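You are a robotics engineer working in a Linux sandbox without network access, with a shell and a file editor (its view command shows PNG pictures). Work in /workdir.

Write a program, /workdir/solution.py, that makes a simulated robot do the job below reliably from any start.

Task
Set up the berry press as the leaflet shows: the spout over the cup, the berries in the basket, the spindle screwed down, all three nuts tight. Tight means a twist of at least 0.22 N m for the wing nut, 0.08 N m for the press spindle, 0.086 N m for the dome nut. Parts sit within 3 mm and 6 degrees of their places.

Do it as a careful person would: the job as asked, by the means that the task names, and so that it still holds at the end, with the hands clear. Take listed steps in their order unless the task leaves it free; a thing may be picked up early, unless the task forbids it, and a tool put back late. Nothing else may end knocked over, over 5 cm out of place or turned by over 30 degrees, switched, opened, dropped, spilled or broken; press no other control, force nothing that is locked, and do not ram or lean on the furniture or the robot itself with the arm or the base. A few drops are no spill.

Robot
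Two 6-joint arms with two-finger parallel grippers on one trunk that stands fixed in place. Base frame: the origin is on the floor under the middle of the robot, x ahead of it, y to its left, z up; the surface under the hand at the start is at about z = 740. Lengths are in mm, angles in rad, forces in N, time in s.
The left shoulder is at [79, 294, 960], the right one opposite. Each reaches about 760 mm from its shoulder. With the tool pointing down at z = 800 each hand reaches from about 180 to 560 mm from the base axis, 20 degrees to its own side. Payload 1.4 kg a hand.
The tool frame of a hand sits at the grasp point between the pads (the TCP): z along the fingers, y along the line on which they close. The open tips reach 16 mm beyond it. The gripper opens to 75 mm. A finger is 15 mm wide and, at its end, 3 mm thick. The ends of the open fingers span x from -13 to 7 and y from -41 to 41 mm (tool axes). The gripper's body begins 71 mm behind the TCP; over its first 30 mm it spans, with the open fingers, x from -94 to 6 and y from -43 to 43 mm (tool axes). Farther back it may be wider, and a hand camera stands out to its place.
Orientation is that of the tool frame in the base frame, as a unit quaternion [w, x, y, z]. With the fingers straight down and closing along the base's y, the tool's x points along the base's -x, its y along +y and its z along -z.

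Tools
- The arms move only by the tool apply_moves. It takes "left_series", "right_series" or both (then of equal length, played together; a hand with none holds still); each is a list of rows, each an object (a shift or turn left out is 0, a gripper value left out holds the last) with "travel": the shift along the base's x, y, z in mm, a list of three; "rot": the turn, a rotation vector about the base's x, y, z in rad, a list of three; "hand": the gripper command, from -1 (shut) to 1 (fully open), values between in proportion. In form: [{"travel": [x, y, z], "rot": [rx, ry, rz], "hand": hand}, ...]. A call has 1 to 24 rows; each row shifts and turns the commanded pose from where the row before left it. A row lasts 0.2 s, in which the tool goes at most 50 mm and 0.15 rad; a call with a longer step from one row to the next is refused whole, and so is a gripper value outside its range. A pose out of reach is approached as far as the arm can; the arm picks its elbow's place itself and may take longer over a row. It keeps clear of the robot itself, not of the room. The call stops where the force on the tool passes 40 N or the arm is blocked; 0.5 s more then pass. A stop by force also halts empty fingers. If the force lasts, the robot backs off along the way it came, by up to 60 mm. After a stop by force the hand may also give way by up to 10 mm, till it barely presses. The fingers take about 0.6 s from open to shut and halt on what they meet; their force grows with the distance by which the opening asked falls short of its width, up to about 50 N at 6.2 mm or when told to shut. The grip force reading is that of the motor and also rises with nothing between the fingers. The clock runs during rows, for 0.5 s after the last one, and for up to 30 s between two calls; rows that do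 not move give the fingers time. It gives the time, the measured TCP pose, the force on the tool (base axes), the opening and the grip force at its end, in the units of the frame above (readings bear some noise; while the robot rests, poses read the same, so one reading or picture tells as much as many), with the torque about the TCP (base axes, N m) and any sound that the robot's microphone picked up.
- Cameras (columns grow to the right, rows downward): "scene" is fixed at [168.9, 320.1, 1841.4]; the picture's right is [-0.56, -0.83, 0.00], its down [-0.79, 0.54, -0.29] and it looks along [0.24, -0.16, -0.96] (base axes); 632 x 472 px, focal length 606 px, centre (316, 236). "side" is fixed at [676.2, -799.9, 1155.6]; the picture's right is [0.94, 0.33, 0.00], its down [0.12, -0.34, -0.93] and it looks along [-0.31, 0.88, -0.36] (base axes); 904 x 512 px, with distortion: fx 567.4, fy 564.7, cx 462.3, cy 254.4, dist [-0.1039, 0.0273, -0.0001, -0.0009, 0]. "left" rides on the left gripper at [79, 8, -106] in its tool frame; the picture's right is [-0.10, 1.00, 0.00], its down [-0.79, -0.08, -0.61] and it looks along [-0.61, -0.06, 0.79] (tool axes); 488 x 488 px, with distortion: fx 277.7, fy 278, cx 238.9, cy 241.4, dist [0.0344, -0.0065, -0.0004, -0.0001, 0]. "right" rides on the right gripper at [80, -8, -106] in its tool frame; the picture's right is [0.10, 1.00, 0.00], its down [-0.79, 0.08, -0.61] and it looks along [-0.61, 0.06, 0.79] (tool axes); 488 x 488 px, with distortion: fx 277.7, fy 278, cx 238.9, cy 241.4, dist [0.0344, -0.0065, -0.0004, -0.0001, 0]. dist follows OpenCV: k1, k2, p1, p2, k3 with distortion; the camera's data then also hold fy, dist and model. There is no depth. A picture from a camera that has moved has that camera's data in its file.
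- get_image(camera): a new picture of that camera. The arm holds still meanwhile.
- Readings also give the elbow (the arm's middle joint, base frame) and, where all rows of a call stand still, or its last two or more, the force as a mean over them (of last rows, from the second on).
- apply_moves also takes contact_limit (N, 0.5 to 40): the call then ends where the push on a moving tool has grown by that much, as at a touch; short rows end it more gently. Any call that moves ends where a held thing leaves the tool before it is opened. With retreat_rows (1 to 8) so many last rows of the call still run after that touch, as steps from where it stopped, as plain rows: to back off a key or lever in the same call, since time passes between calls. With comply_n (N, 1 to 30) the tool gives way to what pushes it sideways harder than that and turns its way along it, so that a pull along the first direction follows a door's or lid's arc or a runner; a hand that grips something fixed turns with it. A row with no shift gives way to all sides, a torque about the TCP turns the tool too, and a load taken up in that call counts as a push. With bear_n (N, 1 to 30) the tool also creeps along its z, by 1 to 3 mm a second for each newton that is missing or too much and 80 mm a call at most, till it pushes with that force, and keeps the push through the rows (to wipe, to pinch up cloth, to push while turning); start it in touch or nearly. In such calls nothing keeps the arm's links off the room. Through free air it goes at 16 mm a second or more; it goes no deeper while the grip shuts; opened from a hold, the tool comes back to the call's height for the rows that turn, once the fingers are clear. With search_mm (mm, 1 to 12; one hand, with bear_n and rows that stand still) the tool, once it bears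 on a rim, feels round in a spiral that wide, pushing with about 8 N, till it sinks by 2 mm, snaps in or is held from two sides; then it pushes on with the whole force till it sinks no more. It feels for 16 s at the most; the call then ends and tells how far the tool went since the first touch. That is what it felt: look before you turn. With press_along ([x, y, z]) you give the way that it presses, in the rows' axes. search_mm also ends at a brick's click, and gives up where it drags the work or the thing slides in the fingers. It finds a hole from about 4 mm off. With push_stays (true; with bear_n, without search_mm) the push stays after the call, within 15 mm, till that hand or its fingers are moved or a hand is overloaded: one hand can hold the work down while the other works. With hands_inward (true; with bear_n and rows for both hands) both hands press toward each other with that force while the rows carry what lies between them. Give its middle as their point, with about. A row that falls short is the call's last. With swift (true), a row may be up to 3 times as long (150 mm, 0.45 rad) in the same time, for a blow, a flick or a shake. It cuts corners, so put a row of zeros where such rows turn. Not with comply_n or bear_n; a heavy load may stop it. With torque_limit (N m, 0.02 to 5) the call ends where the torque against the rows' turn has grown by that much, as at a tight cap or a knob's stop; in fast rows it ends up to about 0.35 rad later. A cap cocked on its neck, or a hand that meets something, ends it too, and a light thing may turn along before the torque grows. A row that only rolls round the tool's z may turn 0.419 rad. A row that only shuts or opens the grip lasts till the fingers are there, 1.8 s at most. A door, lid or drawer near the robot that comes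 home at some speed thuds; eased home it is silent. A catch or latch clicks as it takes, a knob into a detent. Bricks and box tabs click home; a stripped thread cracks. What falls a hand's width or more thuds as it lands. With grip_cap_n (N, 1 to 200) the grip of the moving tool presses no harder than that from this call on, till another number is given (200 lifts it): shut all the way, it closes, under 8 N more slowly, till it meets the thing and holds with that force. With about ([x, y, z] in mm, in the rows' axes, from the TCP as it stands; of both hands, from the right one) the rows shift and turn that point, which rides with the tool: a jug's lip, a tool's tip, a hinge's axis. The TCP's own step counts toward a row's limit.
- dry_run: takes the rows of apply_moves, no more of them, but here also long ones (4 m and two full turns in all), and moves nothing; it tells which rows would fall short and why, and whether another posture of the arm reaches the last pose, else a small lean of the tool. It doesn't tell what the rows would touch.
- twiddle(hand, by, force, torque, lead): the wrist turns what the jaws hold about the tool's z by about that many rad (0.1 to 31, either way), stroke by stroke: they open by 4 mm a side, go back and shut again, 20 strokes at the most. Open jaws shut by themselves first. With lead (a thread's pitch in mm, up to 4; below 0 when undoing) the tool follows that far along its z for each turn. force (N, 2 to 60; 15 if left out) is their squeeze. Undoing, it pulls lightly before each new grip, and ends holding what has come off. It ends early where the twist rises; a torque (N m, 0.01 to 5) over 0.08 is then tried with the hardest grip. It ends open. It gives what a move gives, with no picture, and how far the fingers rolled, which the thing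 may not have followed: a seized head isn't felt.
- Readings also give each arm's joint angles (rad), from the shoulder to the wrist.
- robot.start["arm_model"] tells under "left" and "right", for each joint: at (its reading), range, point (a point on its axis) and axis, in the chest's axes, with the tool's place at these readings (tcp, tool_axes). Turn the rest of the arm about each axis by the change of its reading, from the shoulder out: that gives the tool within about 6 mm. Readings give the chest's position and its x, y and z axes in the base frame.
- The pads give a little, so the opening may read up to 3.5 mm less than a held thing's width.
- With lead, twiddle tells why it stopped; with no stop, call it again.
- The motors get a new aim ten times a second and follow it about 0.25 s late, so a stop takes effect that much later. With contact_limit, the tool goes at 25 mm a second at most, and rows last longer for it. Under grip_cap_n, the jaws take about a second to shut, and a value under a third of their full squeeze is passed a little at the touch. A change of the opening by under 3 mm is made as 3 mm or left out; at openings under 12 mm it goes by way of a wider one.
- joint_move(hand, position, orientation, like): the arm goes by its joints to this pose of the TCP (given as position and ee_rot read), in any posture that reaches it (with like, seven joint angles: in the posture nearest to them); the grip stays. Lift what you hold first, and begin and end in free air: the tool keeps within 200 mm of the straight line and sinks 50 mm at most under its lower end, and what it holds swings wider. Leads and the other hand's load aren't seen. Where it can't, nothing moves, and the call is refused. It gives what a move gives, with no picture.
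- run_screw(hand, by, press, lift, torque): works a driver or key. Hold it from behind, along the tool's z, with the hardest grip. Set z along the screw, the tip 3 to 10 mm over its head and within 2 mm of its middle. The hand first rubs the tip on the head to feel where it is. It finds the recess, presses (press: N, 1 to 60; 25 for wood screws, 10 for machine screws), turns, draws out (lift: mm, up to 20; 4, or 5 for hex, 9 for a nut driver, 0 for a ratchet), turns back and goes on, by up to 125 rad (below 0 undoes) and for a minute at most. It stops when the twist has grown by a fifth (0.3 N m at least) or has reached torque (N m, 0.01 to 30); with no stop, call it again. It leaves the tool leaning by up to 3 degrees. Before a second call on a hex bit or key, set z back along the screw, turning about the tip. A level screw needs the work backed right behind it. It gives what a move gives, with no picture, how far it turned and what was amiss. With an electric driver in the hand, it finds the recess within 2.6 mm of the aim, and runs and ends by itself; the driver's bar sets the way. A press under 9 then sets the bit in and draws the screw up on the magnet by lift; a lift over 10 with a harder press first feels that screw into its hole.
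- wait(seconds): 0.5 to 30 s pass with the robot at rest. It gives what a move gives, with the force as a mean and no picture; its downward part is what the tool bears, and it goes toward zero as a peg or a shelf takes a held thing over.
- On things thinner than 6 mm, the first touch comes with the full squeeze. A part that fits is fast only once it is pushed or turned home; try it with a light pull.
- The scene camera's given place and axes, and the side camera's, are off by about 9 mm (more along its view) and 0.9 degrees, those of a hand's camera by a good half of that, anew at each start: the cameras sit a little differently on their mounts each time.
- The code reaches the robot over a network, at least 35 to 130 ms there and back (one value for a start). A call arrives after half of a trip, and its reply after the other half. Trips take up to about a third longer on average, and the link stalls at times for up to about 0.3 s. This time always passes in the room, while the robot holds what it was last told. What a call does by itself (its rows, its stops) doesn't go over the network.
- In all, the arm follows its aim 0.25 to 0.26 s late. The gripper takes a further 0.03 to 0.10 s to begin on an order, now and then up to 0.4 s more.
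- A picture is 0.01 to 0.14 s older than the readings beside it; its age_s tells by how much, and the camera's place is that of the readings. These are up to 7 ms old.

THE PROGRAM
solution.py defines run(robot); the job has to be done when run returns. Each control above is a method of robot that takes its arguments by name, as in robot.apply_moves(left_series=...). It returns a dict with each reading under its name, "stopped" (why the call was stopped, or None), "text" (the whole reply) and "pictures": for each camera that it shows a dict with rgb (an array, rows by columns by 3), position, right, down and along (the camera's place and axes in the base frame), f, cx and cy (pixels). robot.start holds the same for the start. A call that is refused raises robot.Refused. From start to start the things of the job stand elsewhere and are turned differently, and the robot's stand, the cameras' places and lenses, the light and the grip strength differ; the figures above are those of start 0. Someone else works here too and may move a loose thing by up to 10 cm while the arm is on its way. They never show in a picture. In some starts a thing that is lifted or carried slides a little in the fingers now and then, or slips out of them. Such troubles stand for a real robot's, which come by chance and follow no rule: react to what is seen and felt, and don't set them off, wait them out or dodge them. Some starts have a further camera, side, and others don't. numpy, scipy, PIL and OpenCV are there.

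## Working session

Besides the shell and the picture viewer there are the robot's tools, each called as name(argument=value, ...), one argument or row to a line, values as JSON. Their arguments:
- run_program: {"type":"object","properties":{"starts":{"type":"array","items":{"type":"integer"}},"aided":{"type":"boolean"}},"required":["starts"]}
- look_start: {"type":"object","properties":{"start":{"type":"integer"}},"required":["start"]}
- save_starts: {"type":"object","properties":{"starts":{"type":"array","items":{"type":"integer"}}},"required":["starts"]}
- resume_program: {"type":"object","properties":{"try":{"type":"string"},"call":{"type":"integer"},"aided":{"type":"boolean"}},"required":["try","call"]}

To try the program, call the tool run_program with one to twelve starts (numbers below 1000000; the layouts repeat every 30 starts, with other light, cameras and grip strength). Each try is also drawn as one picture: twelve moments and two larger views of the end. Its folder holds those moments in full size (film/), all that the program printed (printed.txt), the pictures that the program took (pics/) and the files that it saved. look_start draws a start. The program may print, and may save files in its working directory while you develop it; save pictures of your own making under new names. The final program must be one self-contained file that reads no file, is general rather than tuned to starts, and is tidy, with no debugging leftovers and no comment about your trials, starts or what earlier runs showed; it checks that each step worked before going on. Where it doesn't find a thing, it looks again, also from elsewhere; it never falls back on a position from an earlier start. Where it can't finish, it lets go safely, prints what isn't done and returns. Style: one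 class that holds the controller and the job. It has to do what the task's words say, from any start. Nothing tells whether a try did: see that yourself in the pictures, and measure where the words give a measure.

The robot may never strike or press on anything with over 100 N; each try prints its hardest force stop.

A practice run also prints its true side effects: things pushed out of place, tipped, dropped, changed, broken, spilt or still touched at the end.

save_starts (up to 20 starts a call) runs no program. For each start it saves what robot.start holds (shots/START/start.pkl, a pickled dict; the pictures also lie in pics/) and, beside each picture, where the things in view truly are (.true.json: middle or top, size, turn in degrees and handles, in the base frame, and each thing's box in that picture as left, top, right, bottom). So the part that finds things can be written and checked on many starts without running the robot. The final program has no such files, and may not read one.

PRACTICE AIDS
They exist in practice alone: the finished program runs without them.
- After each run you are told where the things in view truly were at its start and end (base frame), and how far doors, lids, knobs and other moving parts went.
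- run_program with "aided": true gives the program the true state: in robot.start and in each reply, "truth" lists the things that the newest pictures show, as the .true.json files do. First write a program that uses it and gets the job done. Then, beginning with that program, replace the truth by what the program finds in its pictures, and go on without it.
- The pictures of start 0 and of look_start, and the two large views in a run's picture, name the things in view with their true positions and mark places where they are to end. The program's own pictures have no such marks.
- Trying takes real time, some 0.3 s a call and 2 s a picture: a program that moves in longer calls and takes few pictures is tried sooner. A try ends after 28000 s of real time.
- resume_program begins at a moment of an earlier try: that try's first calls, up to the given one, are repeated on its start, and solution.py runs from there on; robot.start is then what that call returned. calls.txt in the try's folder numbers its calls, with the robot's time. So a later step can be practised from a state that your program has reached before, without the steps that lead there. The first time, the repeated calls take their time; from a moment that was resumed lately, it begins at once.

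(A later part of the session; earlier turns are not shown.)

```bash
cd /workdir && cat src/p7_handle.py
```

```text
    # ------------------------------------------------------------ taking and putting down

    def take(self, arm, part, grip, grasp):
        """Takes a part; grasp is the tool's pose in its frame. Returns False if it lies too unlike what was planned for."""
        lift, planned = part.lift(grip) * UP, self.pose_of(part)

        def slack(T):
            return arm.slack(np.array([T @ grasp, shifted(T @ grasp, lift)])).min()

        self.make_way(arm)
        for _ in range(3):
            self.travel(arm, shifted(self.pose_of(part) @ grasp, lift), grip.open)
            T = self.pinpoint(arm, part)
            if T is None:
                part.trust = 0
                raise Trouble("the %s is not where it was" % part.name)
            if norm(offset(T, planned) * (1, 1, 0, 0, 0, 100)) > 20 or slack(T) < min(0.6 * slack(planned), 0.09):
                return False
            miss = offset(shifted(T @ grasp, lift), arm.tool())
            if norm(miss[:2]) < 12 and norm(miss[3:]) < 0.2:
                break
        ray = unit(T[:3, 3] - (arm.tool() @ arm.mount)[:3, 3])
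        lead = self.straight(arm, arm.tool(), shifted(T @ grasp, 0.6 * lift), 15)
        lead += [arm.solve(shifted(T @ grasp, h * UP)) for h in np.arange(0.6 * lift[2] - 8, 14, -8)]
        if grip.grounded and part.seat is None:
            self.peck(arm, T @ grasp, 8, lead)
            error = self.depth_error(ray, arm.tool()[2, 3] - (T @ grasp)[2, 3], 3)
            T = shifted(T, error)
            dbg("   touch", error)
            if norm(offset(arm.tool(), T @ grasp)[:2]) > 2:
                self.peck(arm, T @ grasp)
        else:
            self.land(arm, T @ grasp, lead, 2.5)
        self.pick_up(arm, part, grip, T, grasp)
        return True

    def pick_up(self, arm, part, grip, T, grasp):
        """Shuts the fingers on a part at the pose T, and lifts it."""
        dbg("   at grasp", show(offset(arm.tool(), T @ grasp)))
        self.fingers(arm, 0, grip.squeeze)
        dbg("   gap", arm.gap, show(offset(arm.tool(), T @ grasp)), self.force(arm))
        if not grip.fits(arm.gap):
            part.trust = 0
            raise Trouble("the fingers missed the " + part.name)
        held = inv(arm.tool()) @ T
        if part.seat is None:
            part.origin = T
        arm.load, arm.grip, part.spot, part.seat = part, grip, None, None
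        arm.load_pose = arm.load_guess = shifted(held, (0, -(held @ grasp)[1, 3], 0))
        self.rise(arm, 0.5 * part.lift(grip))

    def feel_load(self, arm, view):
        """Finds from a picture how the load sits between the fingers, in which it may have slid."""
        part, tool = arm.load, arm.tool()
        across = unit(tool[:3, 1] * (1, 1, 0))
        axes = np.transpose([np.cross(across, UP), across, UP])
        guess, turn = tool @ arm.load_guess, 0.02 if part.turns < 24 else 0.001
        others = self.screens(view, part, guess)
        if view.samples(part.solids, guess, others)[3].sum() < 40:
            return
        T, share = self.refit(view, part, guess, (2, 0.7, 0.6 if arm.grip.grounded else 1.2), 0.02, turn, axes)
        poses = [turned(guess, tool[:3, 3], angle * tool[:3, 1]) for angle in np.arange(-24, 25, 3) * DEG * (part.kind != "berries")]
        found = view.search(part.solids, poses, disc_of_shifts(12, 1.2) @ axes[:, [0, 2, 1]].T, others)
        start = max(found, key=lambda item: item[0] - 0.2 * norm(offset(item[1], guess)[3:]))[1]
        slid, slid_share = self.refit(view, part, start, (1.5, 0.7, 1.5), 0.04, turn, axes)
        if slid_share > max(1.2 * share, part.enough) + 0.07 + 0.6 * norm(offset(slid, guess)[3:]):
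            dbg("   SLID", show(offset(slid, guess)))
            arm.load_pose = arm.load_guess = inv(tool) @ slid
        elif share > part.enough:
            arm.load_pose = inv(tool) @ T

    def let_go(self, arm, spare, rise):
        """Opens the fingers and lifts the hand off. Returns the pose at which the part was left.

        A gentle grip first opens only a little, lest the part be flicked aside.
        """
        T = self.pose_of(arm.load)
        if arm.grip.squeeze < FULL:
            self.fingers(arm, arm.gap + 3, arm.grip.squeeze)
        for _ in range(3):
            self.fingers(arm, min(arm.grip.width + spare, 75))
            if arm.gap > arm.grip.width + 4:
                arm.load = None
                self.rise(arm, rise)
                return T
            self.rise(arm, 6)
        raise Trouble("the fingers do not let go of the " + arm.load.name)

    def put_down(self, arm, T, tool):
        """Sets the load on the table at the pose T, with the tool at about this pose."""
        part = arm.load
        self.travel(arm, shifted(tool, 18 * UP))
        self.feel_load(arm, self.look(arm))
        goal = turned(T, T[:3, 3], yaw_of(self.pose_of(part) @ inv(T)) * UP) @ inv(arm.load_pose)
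        self.slide(arm, shifted(goal, -5 * UP), 6)
        dbg("   put", show(offset(arm.tool(), goal)), self.force(arm))
        left = self.let_go(arm, arm.grip.spare, part.lift(arm.grip)) @ inv(part.rest)
        part.spot = np.array([*left[:2, 3], yaw_of(left)])
        self.unsettle(part, 5, 0.1)

    def set_down(self, arm):
        """Puts the load on the best free spot that the hand can reach as it holds it, or else back where it lay."""
        part, grip = arm.load, copy(arm.grip)
        grip.grasps, grip.strains = (part.alike @ inv(arm.load_pose))[None], np.zeros(1)
        spots, spot_costs = self.free_spots(part)
        for height in (0, 4, 10, 20):
            poses = shifted(spots, height * UP)
            costs = self.hold_costs(arm, grip, poses, part.lift(grip))[:, 0]
            for i in np.argsort(costs.min(1) + spot_costs)[:150]:
                option = self.clear_hold(arm, part, poses[i], grip.grasps[0], costs[i], part.lift(grip), grip.open)
                if option:
                    return self.put_down(arm, spots[i], option[1])
        tools = part.origin @ grip.grasps[0]
        self.put_down(arm, part.origin, tools[arm.slack(tools).argmax()])

    def set_aside(self, part, keep_out):
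        """Moves a part to a free spot outside these outlines."""
        leg = self.plan_carry(part, {arm: (np.zeros(len(part.grip.grasps)), {}) for arm in self.arms}, keep_out)
        dbg("ASIDE", part.name, leg.arm.name, leg.place[:3, 3])
        if self.take(leg.arm, part, leg.grip, leg.grasp):
            self.put_down(leg.arm, leg.place, leg.tool)

    def stand_up(self, part):
        """Turns a fallen part back so far that it comes to stand when it is let go, and finds it anew."""
        poses = self.free_spots(part)[0] @ inv(part.rest) @ part.tipped(max(part.tilt - 87, 20))
        ends = {arm: self.clear_holds(arm, part, part.grip, poses, 45, part.grip.open) for arm in self.arms}
        leg = self.bring(part, lambda: ends)
        part.lie(0)
        self.put_down(leg.arm, leg.place, leg.tool)
        self.find_again([part])

    # ------------------------------------------------------------ fitting

    def seat_for(self, part):
        """Where in the frame a part is to end."""
        return pose(p=np.add(part.step.place, self.parts[part.step.on].seat[:3, 3] if part.step.on else 0))

    def end_holds(self, part):
        """For each arm, the costs and the holds with which it can let go of a part at its place."""
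        step = part.step
        yaws = np.arange(0, PI, 15 * DEG) if part.kind == "wing" else [0]
        poses = [self.pose_of(self.frame) @ self.seat_for(part) @ pose(rot_z(yaw), step.release * UP) for yaw in yaws]
        return {arm: self.clear_holds(arm, part, part.grip, poses, step.entry - step.release + 15, part.grip.width + 9,
                                      -CATCH * (part.kind in THREADS)) for arm in self.arms}

    def bring(self, part, ends):
        """Takes a part for the last leg of its way to one of ends(), by way of the table where need be. Returns that leg."""
        for _ in range(9):
            leg = _, arm, grip, grasp, T, tool, last = self.plan_carry(part, ends())
            dbg("PLAN", part.name, arm.name, "last" if last else T[:3, 3], "lean %.0f %.0f" % tuple(np.arctan2(-t[2, 0], -t[2, 2]) / DEG for t in (self.pose_of(part) @ grasp, tool)), arm.solve(tool), self.robot.t)
            arm.tried.append(self.pose_of(part) @ grasp)
            taken = self.take(arm, part, grip, grasp)
            arm.tried.pop()
            if taken:
                arm.tried.append(tool)
                if last:
                    return leg
                self.put_down(arm, T, tool)
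        raise Trouble("the %s could not be brought to its place" % part.name)

    def vantage(self, arm, goal):
        """A pose of the tool near goal, and turned like it, from which the frame is seen past the load."""
        best = self.outlook(arm, goal), goal
        for distance, height in product((35, 60, 85, 110), (0, 25)):
            if best[0] > GOOD_SIGHT or not arm.load and best[0] > FAIR_SIGHT:
                break
            for heading in np.arange(12) * PI / 6:
                T = shifted(goal, rot_z(heading) @ (distance, 0, height))
                if arm.slack(T) > 0.1 and self.room(arm, [arm.solve(T)], arm.gap)[0] > 8:
                    best = max(best, (self.outlook(arm, T) - distance / 4, T), key=lambda option: option[0])
        dbg("   vantage %.0f %.0f" % (self.outlook(arm, goal), best[0]), offset(best[1], goal)[:3])
        return best[1]

    def visit_press(self, arm, goal, gap=None):
        """Takes the tool to the pose goal by the frame, and makes sure on the way where the frame is."""
        goal = inv(self.pose_of(self.frame)) @ goal
        for again in (False, True):
            if again:
                self.find_again([self.frame])
            self.make_way(arm)
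            self.travel(arm, self.vantage(arm, self.pose_of(self.frame) @ goal), gap)
            if self.sight(arm, self.look(arm), self.frame, hopeless=0.25) is not None:
                break
        goal = arm.bias @ self.pose_of(self.frame) @ goal
        if norm(offset(goal, arm.tool())[:3]) > 25:
            self.travel(arm, goal)

    def look_at_press(self, arm, name=None):
        """Finds the frame in a new picture, and the named part on it. Returns the view and the frame's pose."""
        view = self.look(arm)
        self.sight(arm, view, self.frame)
        frame = arm.bias @ self.pose_of(self.frame)
        if name:
            part = self.parts[name]
            T, share = self.refit(view, part, frame @ part.seat, (1.2, 1.2, 0.5), 0.005, 0.01 if part.turns < 24 else 0.001)
            if share > 0.3:
                part.seat[:2, 3] = (inv(frame) @ T)[:2, 3]
        return view, frame

    def aim_at_seat(self, arm, yaw):
        """From a new picture, the tool's pose that has the load on its seat with this turn."""
        view, frame = self.look_at_press(arm, arm.load.step.on)
        self.feel_load(arm, view)
        return frame @ self.seat_for(arm.load) @ pose(rot_z(yaw)) @ inv(arm.load_pose)

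    def line_up(self, arm, yaw):
        """Hovers with the load over what takes it. Returns the tool's pose for the seat."""
        height = arm.load.step.entry + 11
        tool = self.pose_of(self.frame) @ self.seat_for(arm.load) @ pose(rot_z(yaw)) @ inv(arm.load_pose)
        self.visit_press(arm, shifted(tool, height * UP))
        for _ in range(3):
            tool = self.aim_at_seat(arm, yaw)
            miss = offset(shifted(tool, height * UP), arm.tool())
            dbg("   line up", show(miss))
            if norm(miss[:2]) < 4 and norm(miss[3:]) < 0.035 and abs(miss[2]) < 6:
                break
            self.follow(arm, [arm.solve(shifted(tool, (height + h) * UP)) for h in (7, 4, 1.5, 0)])
        return tool

    def peck(self, arm, rim, depth=5, lead=()):
        """Comes straight down from a little above the pose rim, and bears lightly on what is there."""
        now = arm.tool()
        if now[2, 3] < rim[2, 3] + 6:
            self.follow(arm, [arm.solve(shifted(now, h * UP)) for h in np.arange(rim[2, 3] - now[2, 3] + 9, 0, -6)[::-1]])
            self.resync(arm)
            lead = self.straight(arm, arm.tool(), shifted(rim, 12 * UP), 15)
        self.follow(arm, [*lead, *(arm.solve(shifted(rim, h * UP)) for h in (11, 7, 4, 1.5, -0.5, -0.6 * depth, -depth))])

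    @staticmethod
    def depth_error(ray, height, doubt):
        """How far off a thing is that was felt this much higher than seen, given the doubt about its depth along ray."""
        height, spread = np.clip(height, -7, 7), doubt ** 2 * ray[2] * ray
        return np.append(spread[:2] * height / (spread[2] + 0.7), height)

    def wiggle(self, arm, radius):
        """Presses the load down lightly while it circles and rocks a little."""
        T, centre, path = arm.tool(), self.pose_of(arm.load)[:3, 3], []
        for k in range(1, 18):
            u = min(k / 8, (17 - k) / 3, 1) * rot_z(k * 2 * PI / 6.5)[:, 0]
            path.append(arm.solve(shifted(turned(T, centre, 1.5 * DEG * u), radius * u)))
        self.follow(arm, path, force=-3 * UP)

    def sink(self, arm, z):
        """Lowers the load till the tool is at this height or goes no farther."""
        for _ in range(4):
            before = arm.tool()[2, 3]
            if before < z + 0.5:
                break
            self.slide(arm, shifted(arm.tool(), (z - before - 3) * UP), 6)
            if arm.tool()[2, 3] > z + 0.5:
                self.wiggle(arm, 1.5)
            dbg("   sink", arm.tool()[2, 3] - z, self.force(arm))
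            if arm.tool()[2, 3] > before - 1:
                break

    def work_in(self, arm, yaw):
        """Feels the load into what takes it, and turns it onto its thread if it has one."""
        part, step = arm.load, arm.load.step
        tool = self.line_up(arm, yaw)
        ray = unit(self.pose_of(part)[:3, 3] - (arm.tool() @ arm.mount)[:3, 3])
        ahead = unit(ray * (1, 1, 0))
        way = step.entry - step.release
        margin = min(way / 2, 2 * step.play)
        for a, b in SEARCH:
            self.peck(arm, shifted(tool, step.entry * UP + a * ahead + b * np.cross(UP, ahead)))
            dbg("   pecked", show(offset(arm.tool(), tool))[:3])
            if part.kind == "berries":
                tips = apply(inv(arm.load_pose), 15 * UP)[2]
                self.slide(arm, shifted(tool, max(step.release, step.entry + 4 - tips) * UP + BULGE * ahead), 6)
            elif way:
                self.wiggle(arm, 3)
                if arm.tool()[2, 3] < tool[2, 3] + step.entry - margin:
                    self.sink(arm, tool[2, 3] + step.release)
            dbg("   work in", a, b, show(offset(arm.tool(), tool)), "entry", step.entry, self.force(arm))
            tool = self.aim_at_seat(arm, yaw)
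            miss = offset(arm.tool(), tool)
            dbg("   seen", show(miss))
            sunk = way and miss[2] < step.release + max(margin, way / 4)
            if part.kind in THREADS:
                if norm(miss[:2]) < (8 if sunk else 3) and self.catch_thread(arm):
                    return
            elif sunk and norm(miss[:2]) < np.clip(way - 3, step.play + 1.2, 8):
                return
            if miss[2] > step.entry - 3:
                tool = shifted(tool, self.depth_error(ray, miss[2] - step.entry, 2 if part.size < 30 else 1))
        raise Trouble("the %s does not go in" % part.name)

    def creep(self, arm, way):
        """Pushes sideways ever harder till the hand has gone this short way with what it grips, and relaxes."""
        goal, force = shifted(arm.tool(), way), np.zeros(3)
        for _ in range(14):
            miss = offset(goal, arm.tool())[:3] * (1, 1, 0)
            dbg("   creep", miss, force)
            if miss @ unit(way) < 0.4 or self.lean_on(arm, arm.solve(goal), force):
                break
            force += 0.4 * unit(miss)
        self.lean_on(arm, arm.q, 0)

    def square_up(self, part):
        """Shifts a part that sits loosely in the frame, with all that is in it, onto the press axis."""
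        options, grip, here = [], part.grip, self.pose_of(part)
        for arm in self.arms:
            costs, holds = self.clear_holds(arm, part, grip, [here], 45, grip.open)
            options += [(costs[k], arm, inv(here) @ tool) for k, (_, tool) in holds.items()]
        dbg("SQUARE", [(round(cost, 1), arm.name) for cost, arm, _ in options])
        if not options:
            return
        _, arm, grasp = min(options, key=lambda option: option[0])
        self.visit_press(arm, shifted(here @ grasp, 45 * UP), grip.open)
        for _ in range(3):
            frame = self.look_at_press(arm, part.name)[1]
            way = -frame[:3, :2] @ part.seat[:2, 3]
            dbg("   way", way)
            if norm(way) < 1:
                return
            tool = frame @ part.seat @ grasp
            self.land(arm, tool, self.straight(arm, arm.tool(), shifted(tool, 14 * UP), 15))
            self.fingers(arm, 0)
            dbg("   gripped", arm.gap, show(offset(arm.tool(), tool)))
            if grip.fits(arm.gap):
                self.creep(arm, way)
                part.seat[:2, 3] = 0
            self.fingers(arm, grip.open)
            self.rise(arm, 45)

    def inspect(self, part, arm=None):
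        """Looks at a part on the frame, first from where this arm is. Returns how far it lies from its seat.

        That is a shift, a lean and a turn. A part that isn't seen from any side counts as lost.
        """
        spread, turn = (0.5, 0.5, 3) if part.kind in THREADS else (1.5, 1.5, 2), 0.03 if part.turns < 24 else 0.001
        marks, eyes = apply(self.pose_of(part), part.cloud[::9]), []
        for k in range(5):
            if k or not arm:
                arm = self.go_look(marks, np.ones(len(marks)), eyes)[0]
            if self.outlook(arm, arm.tool()) < FAIR_SIGHT:
                continue
            view, frame = self.look_at_press(arm)
            T = frame @ part.seat
            if part.kind == "berries":
                seen = view.shows_colour(part, grid_of(shifted(T, 38 * UP), 14, 14, 2), self.screens(view, part, T))
            else:
                T, share = self.refit(view, part, T, spread, 0.015, turn)
                if share < 0.7 and part.kind not in THREADS:
                    askew, askew_share = view.fit_askew(part.solids, T, turn, self.screens(view, part, T))
                    dbg("   askew %.2f %.2f" % (share, askew_share), show(offset(askew, T)))
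                    if askew_share > share + 0.25:
                        T, share = askew, askew_share
                seen = share > part.enough
            if part.kind == "pan":
                seen &= any(score > SPOUT for score, _ in view.spout_turns(part, T, 0.02, self.screens(view, part, T)))
            if seen:
                seat = inv(frame) @ T
                part.seat, part.trust = pose(rot_z(yaw_of(seat)), seat[:3, 3]), SURE
                dbg("   SEAT", part.name, show(np.r_[offset(seat, self.seat_for(part))[:3], lean_of(seat), 0, yaw_of(seat)]))
                return np.append(offset(seat, self.seat_for(part))[:3], (lean_of(seat), yaw_of(seat)))
        self.lose(part)
        raise Trouble("the %s is not seen in its place" % part.name)

    def sits_right(self, part, arm=None):
        """Whether a part without a thread is seen to be home in its seat."""
        *aside, height, lean, turn = self.inspect(part, arm)
        centred = norm(aside) < np.clip(part.step.entry / 2, part.step.play + 1.2, 8)
        return centred and height < 2.5 and lean < 4 * DEG and (part.turns > 1 or abs(turn) < 3.2 * DEG)
```

```bash
cd /workdir && cat src/p5_control.py
```

```text
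# ---------------------------------------------------------------- the job

RELAY_COST = 9
CATCH = 0.5
FOUND, SURE = 1.5, 3.5
SPOUT = 0.17
TRIES = 8
POOR_SIGHT, FAIR_SIGHT, GOOD_SIGHT = 60, 78, 115
AWKWARD = 8
SHORT, STUCK = "out of reach", "the arm was blocked;"
SEARCH = [(0, 0), (0, 0), (2.5, 0), (-2.5, 0), (0, 2), (0, -2), (0, 0), (5, 0), (-5, 0), *product((2.5, -2.5), (2.2, -2.2))]

# A part's way in one hand: the tool's pose on it at the start, then the poses of part and tool at the end.
Leg = namedtuple("Leg", "cost arm grip grasp place tool last")
# A straight pull on the post at this x of the frame, and the spots through which the frame goes.
Pull = namedtuple("Pull", "arm post heading length spots")


class Trouble(Exception):
    """A step did not go as it should."""


class BerryPress:
    def __init__(self, robot):
        self.robot = robot
        self.left, self.right = self.arms = Arm("left", slice(0, 10)), Arm("right", slice(10, 20))
        names = ["frame", "holder", "leaflet", *STEPS]
        self.parts = {name: Part(name, slice(20 + 3 * i, 23 + 3 * i)) for i, name in enumerate(names)}
        self.frame = self.parts["frame"]
        self.covariance = np.diag(np.concatenate([ERROR_SPREAD, ERROR_SPREAD, np.ones(3 * len(names))]) ** 2)
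        self.table = flat(*find_table(View(robot.start["pictures"]["scene"])))
        self.area = self.reply = None
        self.squared = False
        self.read(robot.start)
        for arm in self.arms:
            arm.command = arm.forward(arm.q)

    # ------------------------------------------------------------ controls

    def read(self, reply):
        self.reply = reply
        for arm in self.arms:
            w, *v = unit(np.array(reply[arm.name + "_ee_rot"], float))
            R = rot_exp(2 * np.arctan2(norm(v), w) * unit(np.array(v)))
            arm.q = arm.inverse(pose(R, reply[arm.name + "_position"]))
            arm.gap = reply[arm.name + "_finger_gap"]
        return reply

    def force(self, arm):
        return np.array(self.reply[arm.name + "_contact_force"], float)

    def twist(self, arm):
        return self.reply[arm.name + "_moment"][2]

    def send(self, arm, commands, gaps=None, **options):
        """Commands a series of readings, a row for each. Returns why it stopped, if it did."""
        rows, last = [], arm.command
        for i, q in enumerate(commands):
            T = arm.forward(np.clip(q, JOINT_LOW, JOINT_HIGH))
            step = offset(T, last)
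            n = int(max(norm(step[:3]) / 49, norm(step[3:]) / (0.44 if options.get("swift") else 0.148))) + 1
            row = {"travel": (step[:3] / n).tolist(), "rot": (step[3:] / n).tolist()}
            if gaps is not None and gaps[i] is not None:
                row["hand"] = float(np.clip(gaps[i] / 37.5 - 1, -1, 1))
            rows += [row] * n
            last = T
        for i in range(0, len(rows), 24):
            arm.calls += 1
            reply = self.read(self.robot.apply_moves(**{arm.name + "_series": rows[i:i + 24]}, **options))
            if reply["stopped"] or SHORT in reply["text"]:
                arm.command = arm.forward(arm.q)
                if not reply["stopped"]:
                    dbg("   SHORT", [line for line in reply["text"].split("\n") if SHORT in line])
                    self.resync(arm)
                return reply["stopped"] or SHORT
        arm.command = last
        return None

    def resync(self, arm):
        """The robot's commanded pose creeps from call to call; this sets it to what it is meant to be."""
        v = rot_log(arm.command[:3, :3])
        turn = [float(np.cos(norm(v) / 2)), *(np.sin(norm(v) / 2) * unit(v)).tolist()]
        try:
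            self.read(self.robot.joint_move(hand=arm.name, position=arm.command[:3, 3].tolist(), orientation=turn,
                                            like=np.insert(arm.inverse(arm.command), 2, 0).tolist()))
            arm.calls = 0
        except self.robot.Refused:
            pass

    def commands(self, arm, path, force=0):
        """The commands that lead the joints through these readings against friction and the load's weight."""
        commands, ways, path = [], np.zeros(6), np.array([arm.q, *path])
        for i, q in enumerate(path[1:]):
            ahead = path[i + 1:] - path[i]
            far = np.abs(ahead) > 0.003
            ways = np.where(far.any(0), np.sign(ahead[far.argmax(0), range(6)]), ways)
            commands.append(q + ways * arm.friction(q) + arm.push(q, force))
        return commands

    def follow(self, arm, path, gap=None, force=0, **options):
        """Leads the joints through a series of readings. Friction may hold them up once; any other stop is trouble."""
        for again in (False, True):
            stopped = self.send(arm, self.commands(arm, path, force), [gap] * len(path), **options)
            if not stopped:
                return
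            if again or STUCK not in stopped:
                raise Trouble("the %s arm was stopped: %s" % (arm.name, stopped))
            self.resync(arm)
            path = path[norm(np.array(path) - arm.q, axis=1).argmin():]

    @staticmethod
    def straight(arm, start, end, pace):
        """Readings along a straight line, about pace mm apart and closer toward the end."""
        step = offset(end, start)
        n = int(max(norm(step[:3]) / pace, norm(step[3:]) / 0.12)) + 1
        shares = [*np.arange(1, n) / n, 1 - 0.45 / n, 1 - 0.15 / n, 1] if norm(step[:3]) > 5 * n else np.arange(1, n + 1) / n
        return [arm.solve(nudged(start, step * share)) for share in shares]

    def slide(self, arm, T, pace=15.0, **options):
        self.follow(arm, self.straight(arm, arm.tool(), T, pace), **options)

    def rise(self, arm, height):
        """Lifts the tool by this much: straight up where the arm has the reach."""
        T = arm.tool()
        self.slide(arm, arm.tool(self.raised(arm, T, T[2, 3] + height, min(arm.slack(T) - 0.05, 0.1))))

    def land(self, arm, T, lead=(), tolerance=2.0):
        """Follows the readings in lead, then comes down on the pose T; again if it ends too high or aside."""
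        target = T
        for _ in range(3):
            self.follow(arm, [*lead, *(arm.solve(shifted(target, h * UP)) for h in (8, 4, 1.5, 0))])
            miss = offset(T, arm.tool())[:3]
            dbg("   land", miss)
            if np.abs(miss).max() < tolerance:
                break
            target, lead = shifted(target, 0.6 * miss), [arm.solve(shifted(T, 9 * UP))]
        return miss

    def fingers(self, arm, gap, squeeze=FULL):
        if self.send(arm, [arm.q, arm.q], [None, gap], grip_cap_n=squeeze):
            self.send(arm, [arm.q], [gap], grip_cap_n=squeeze)

    # ------------------------------------------------------------ where things are

    def pose_of(self, part):
        for arm in self.arms:
            if arm.load is part:
                return arm.tool() @ arm.load_pose
        if part.seat is not None:
            return self.pose_of(self.frame) @ part.seat
        return None if part.spot is None else flat(*part.spot) @ part.rest

    def standing(self, but=()):
        """The parts with known places that are in no hand."""
        return [part for part in self.parts.values()
                if (part.spot is not None or part.seat is not None) and part not in but]

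    def unsettle(self, part, spread, turn):
        """Forgets what is known of a part's spot, but for this much."""
        self.covariance[part.slot] = self.covariance[:, part.slot] = 0
        self.covariance[part.slot, part.slot] = np.diag([spread, spread, turn]) ** 2

    def look(self, arm):
        arm.picture = self.robot.get_image(camera=arm.name)["pictures"][arm.name]
        return arm.view(arm.tool())

    def outlook(self, arm, tool):
        """How much of the frame's edges the hand's camera has in view with the tool at this pose."""
        others = [(part.solids, self.pose_of(part)) for part in self.standing([self.frame])]
        if arm.load:
            others.append((arm.load.solids, tool @ arm.load_pose))
        return arm.view(tool).samples(self.frame.solids, self.pose_of(self.frame), others)[3].sum()

    def screens(self, view, part, T):
        """The other parts that may hide this one."""
        eye = view.T[:3, 3]
        found = []
        for other in self.standing([part]) + [arm.load for arm in self.arms if arm.load not in (None, part)]:
            place = self.pose_of(other)
            ray, to = T[:3, 3] - eye, place[:3, 3] - eye
            if norm(to - ray * np.clip(to @ ray / (ray @ ray), 0, 1)) < part.size + other.size:
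                found.append((other.solids, place))
        return found

    @staticmethod
    def fit_mount(views, nominal, mount):
        """Refines a camera's pose on its hand from (view, fingers) pairs. Returns the share of edges found, and the pose."""
        prior = np.diag(1 / np.array([4, 4, 4, 0.005, 0.005, 0.005]) ** 2)
        for spread in (4, 3, 2, 1.5, 1, 1):
            rows = []
            for view, solids in views:
                view.T = mount
                points, pixels, normals, weights = view.samples(solids, pose())
                distance, clear = view.nearest_edges(pixels, normals, spread)
                G = np.stack([((pixels - view.project(points + 0.01 * e)) * normals).sum(1) * 100 for e in np.eye(3)], 1)
                rows.append(np.column_stack([G, np.cross(points - mount[:3, 3], G), distance, weights * clear, weights]))
            rows = np.vstack(rows)
            J, distance, x = rows[:, :6], rows[:, 6], np.zeros(6)
            for _ in range(4):
                trust = rows[:, 7] / (1 + (2 * (distance - J @ x) / spread) ** 2) ** 1.5 * 1.3 / spread ** 2
                x = np.linalg.solve(J.T * trust @ J + prior, J.T * trust @ distance - prior @ offset(mount, nominal))
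            mount = nudged(mount, x)
        return (rows[:, 7] * (np.abs(distance - J @ x) < 0.7)).sum() / rows[:, 8].sum(), mount

    def find_mount(self, arm):
        """Finds where the camera sits on the hand from pictures of the fingers at two openings."""
        views, starts = [], []
        for gap in (30, 75):
            self.fingers(arm, gap)
            view, solids = self.look(arm), finger_solids(gap)
            view.T, view.blockers = arm.mount, []
            views.append((view, solids))
            for depth in (-12, -6, 0, 6, 12):
                starts.append(view.search(solids, [pose()], disc_of_shifts(16, 0.5, [depth]) @ arm.mount[:3, :3].T)[0][1])
        arm.mount = max((self.fit_mount(views, arm.mount, inv(T) @ arm.mount) for T in starts), key=lambda fit: fit[0])[1]

    def expect(self, arm, part):
        """How a part's seeming pose depends on what is unknown, and the covariance of that pose."""
        p = self.pose_of(part)[:3, 3]
        J = arm.jacobian(arm.q, p)
        H = np.zeros((6, len(self.covariance)))
        H[:, arm.slot] = -np.hstack([J, J[:, 1:5] * arm.levers(arm.q)])
        H[:, part.slot] = np.transpose([np.eye(6)[0], np.eye(6)[1], [part.spot[1] - p[1], p[0] - part.spot[0], 0, 0, 0, 1]])
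        noise = np.repeat((0.3, 0.003), 3) + straightness(arm.q) * np.repeat((30, 0.1), 3)
        return H, H @ self.covariance @ H.T + J * PLAY ** 2 @ J.T + np.diag(noise) ** 2

    def sight(self, arm, view, part, start=None, hopeless=0.0):
        """Fits a part on the table to a hand's picture, and learns from it about the part and the arm.

        Returns where the part is for this hand, or None where it isn't seen as expected. A frame
        that fits badly, but for more than the hopeless share, puts the arm's calibration in doubt.
        """
        mean = self.pose_of(part)
        H, S = self.expect(arm, part)
        others = self.screens(view, part, mean)
        if part is self.frame and view.samples(part.solids, mean, others)[3].sum() < POOR_SIGHT:
            dbg("   poor sight")
            return None
        if start is None:
            radius = np.clip(2.5 * np.sqrt(max(S[0, 0], S[1, 1])), 4, 45)
            turn = 0 if part.yaws > 4 else min(2.5 * np.sqrt(S[5, 5]), PI)
            step = min(3 / part.size, 0.2) * (1 + turn)
            poses = [flat(*part.spot + (0, 0, k * step)) @ part.rest for k in np.arange(-(turn // step), turn // step + 1)]
            heights = np.array([-1.5, 0, 1.5]) * np.sqrt(S[2, 2]) if S[2, 2] > 9 else [0]
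            found = view.search(part.solids, poses, disc_of_shifts(radius, max(1.0, radius / 22), heights), others)
            start = found[0][1] if found else mean
        spreads = (6, 4, 3, 2, 1.5, 1, 1) if S[3, 3] + S[4, 4] > 0.02 ** 2 and part.size > 60 else (3, 2, 1.5, 1.2, 1, 1)
        T, left, share = view.fit(part.solids, start, mean, S, others, spreads)
        if part is self.frame and hopeless < share < 0.6:
            doubt = np.zeros(len(self.covariance))
            doubt[arm.slot], doubt[part.slot] = ERROR_SPREAD ** 2, (12 ** 2, 12 ** 2, 0.06 ** 2)
            rival = view.hunt(part.solids, T, mean, S + H * doubt @ H.T, others)
            dbg("   hunt %.2f %.2f" % (share, rival[2]))
            if rival[2] > max(share + 0.06 + 0.006 * norm(offset(rival[0], T)[:3]), 0.52):
                dbg("   RECAL", show(offset(rival[0], T)))
                (T, left, share), S = rival, S + H * doubt @ H.T
                self.covariance += np.diag(doubt)
        x = offset(T, mean)
        self.note(view, part, T, others, share, x, x @ inv(S) @ x)
        if share < part.enough * (1 if part is self.frame else 0.8) or x @ inv(S) @ x > 30:
            return None
        gain = self.covariance @ H.T @ inv(S)
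        self.covariance -= gain @ (S - left) @ gain.T
        change, before = gain @ x, arm.tool()
        for each in self.arms:
            each.errors += change[each.slot]
        for each in self.parts.values():
            if each.spot is not None:
                each.spot += change[each.slot]
        shift = arm.tool() @ inv(before)
        view.T = shift @ view.T
        view.blockers[-1] = view.blockers[-1][0], arm.tool()
        if part is self.frame:
            arm.bias = shift @ T @ inv(self.pose_of(part))
        return shift @ T

    def pinpoint(self, arm, part):
        """Finds a part near its known place in a new picture. Returns where it is for this hand, or None."""
        if part.seat is not None:
            return self.look_at_press(arm)[1] @ part.seat
        view, known = self.look(arm), self.pose_of(part)
        others = self.screens(view, part, known)
        odds, T = view.match_near(part, known, others)
        matches = [(odds + 2, T)] + view.match(part, np.append(part.spot[:2], TABLE), 45, others)
        dbg("   pinpoint", [(round(float(odds), 1), part.spot_at(T) - part.spot) for odds, T in matches])
        matches = [(odds + 2 * (abs(part.spot_at(T) - part.spot)[2] < 0.3), T) for odds, T in matches if odds > -1.2]
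        if not matches:
            return None
        T = max(matches, key=lambda match: match[0])[1] @ inv(part.rest)
        part.spot = part.spot_at(T @ part.rest)
        self.unsettle(part, 10, 0.15)
        return self.sight(arm, view, part, flat(*part.spot, T[2, 3]) @ part.rest)

    def refit(self, view, part, mean, spread, lean, turn, axes=np.eye(3)):
        """Fits a part that is near the pose mean. Returns its pose, and the share of its edges found."""
        others = self.screens(view, part, mean)
        covariance = np.diag([0, 0, 0, lean, lean, turn]) ** 2.0
        covariance[:3, :3] = axes * np.square(spread) @ axes.T
        shifts = disc_of_shifts(2.5, 0.25) * spread @ axes.T
        step = 2 / part.size
        poses = [mean @ pose(rot_z(k * step)) for k in np.arange(-(2 * turn // step), 2 * turn // step + 1)]
        found = view.search(part.solids, poses, shifts, others)
        if not found:
            return mean, 0.0
        T, _, share = view.fit(part.solids, found[0][1], mean, covariance, others)
        if part.kind == "pan":
            score, start = max(view.spout_turns(part, T, 0.35, others), key=lambda item: item[0], default=(0, T))
            dbg("   spout %.2f %.1f" % (score, offset(start, T)[5] / DEG))
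            if score > SPOUT:
                T, _, share = view.fit(part.solids, start, mean @ inv(T) @ start, covariance, others)
        self.note(view, part, T, others, share, offset(T, mean), 0)
        return T, share

    def note(self, *_):
        pass
```

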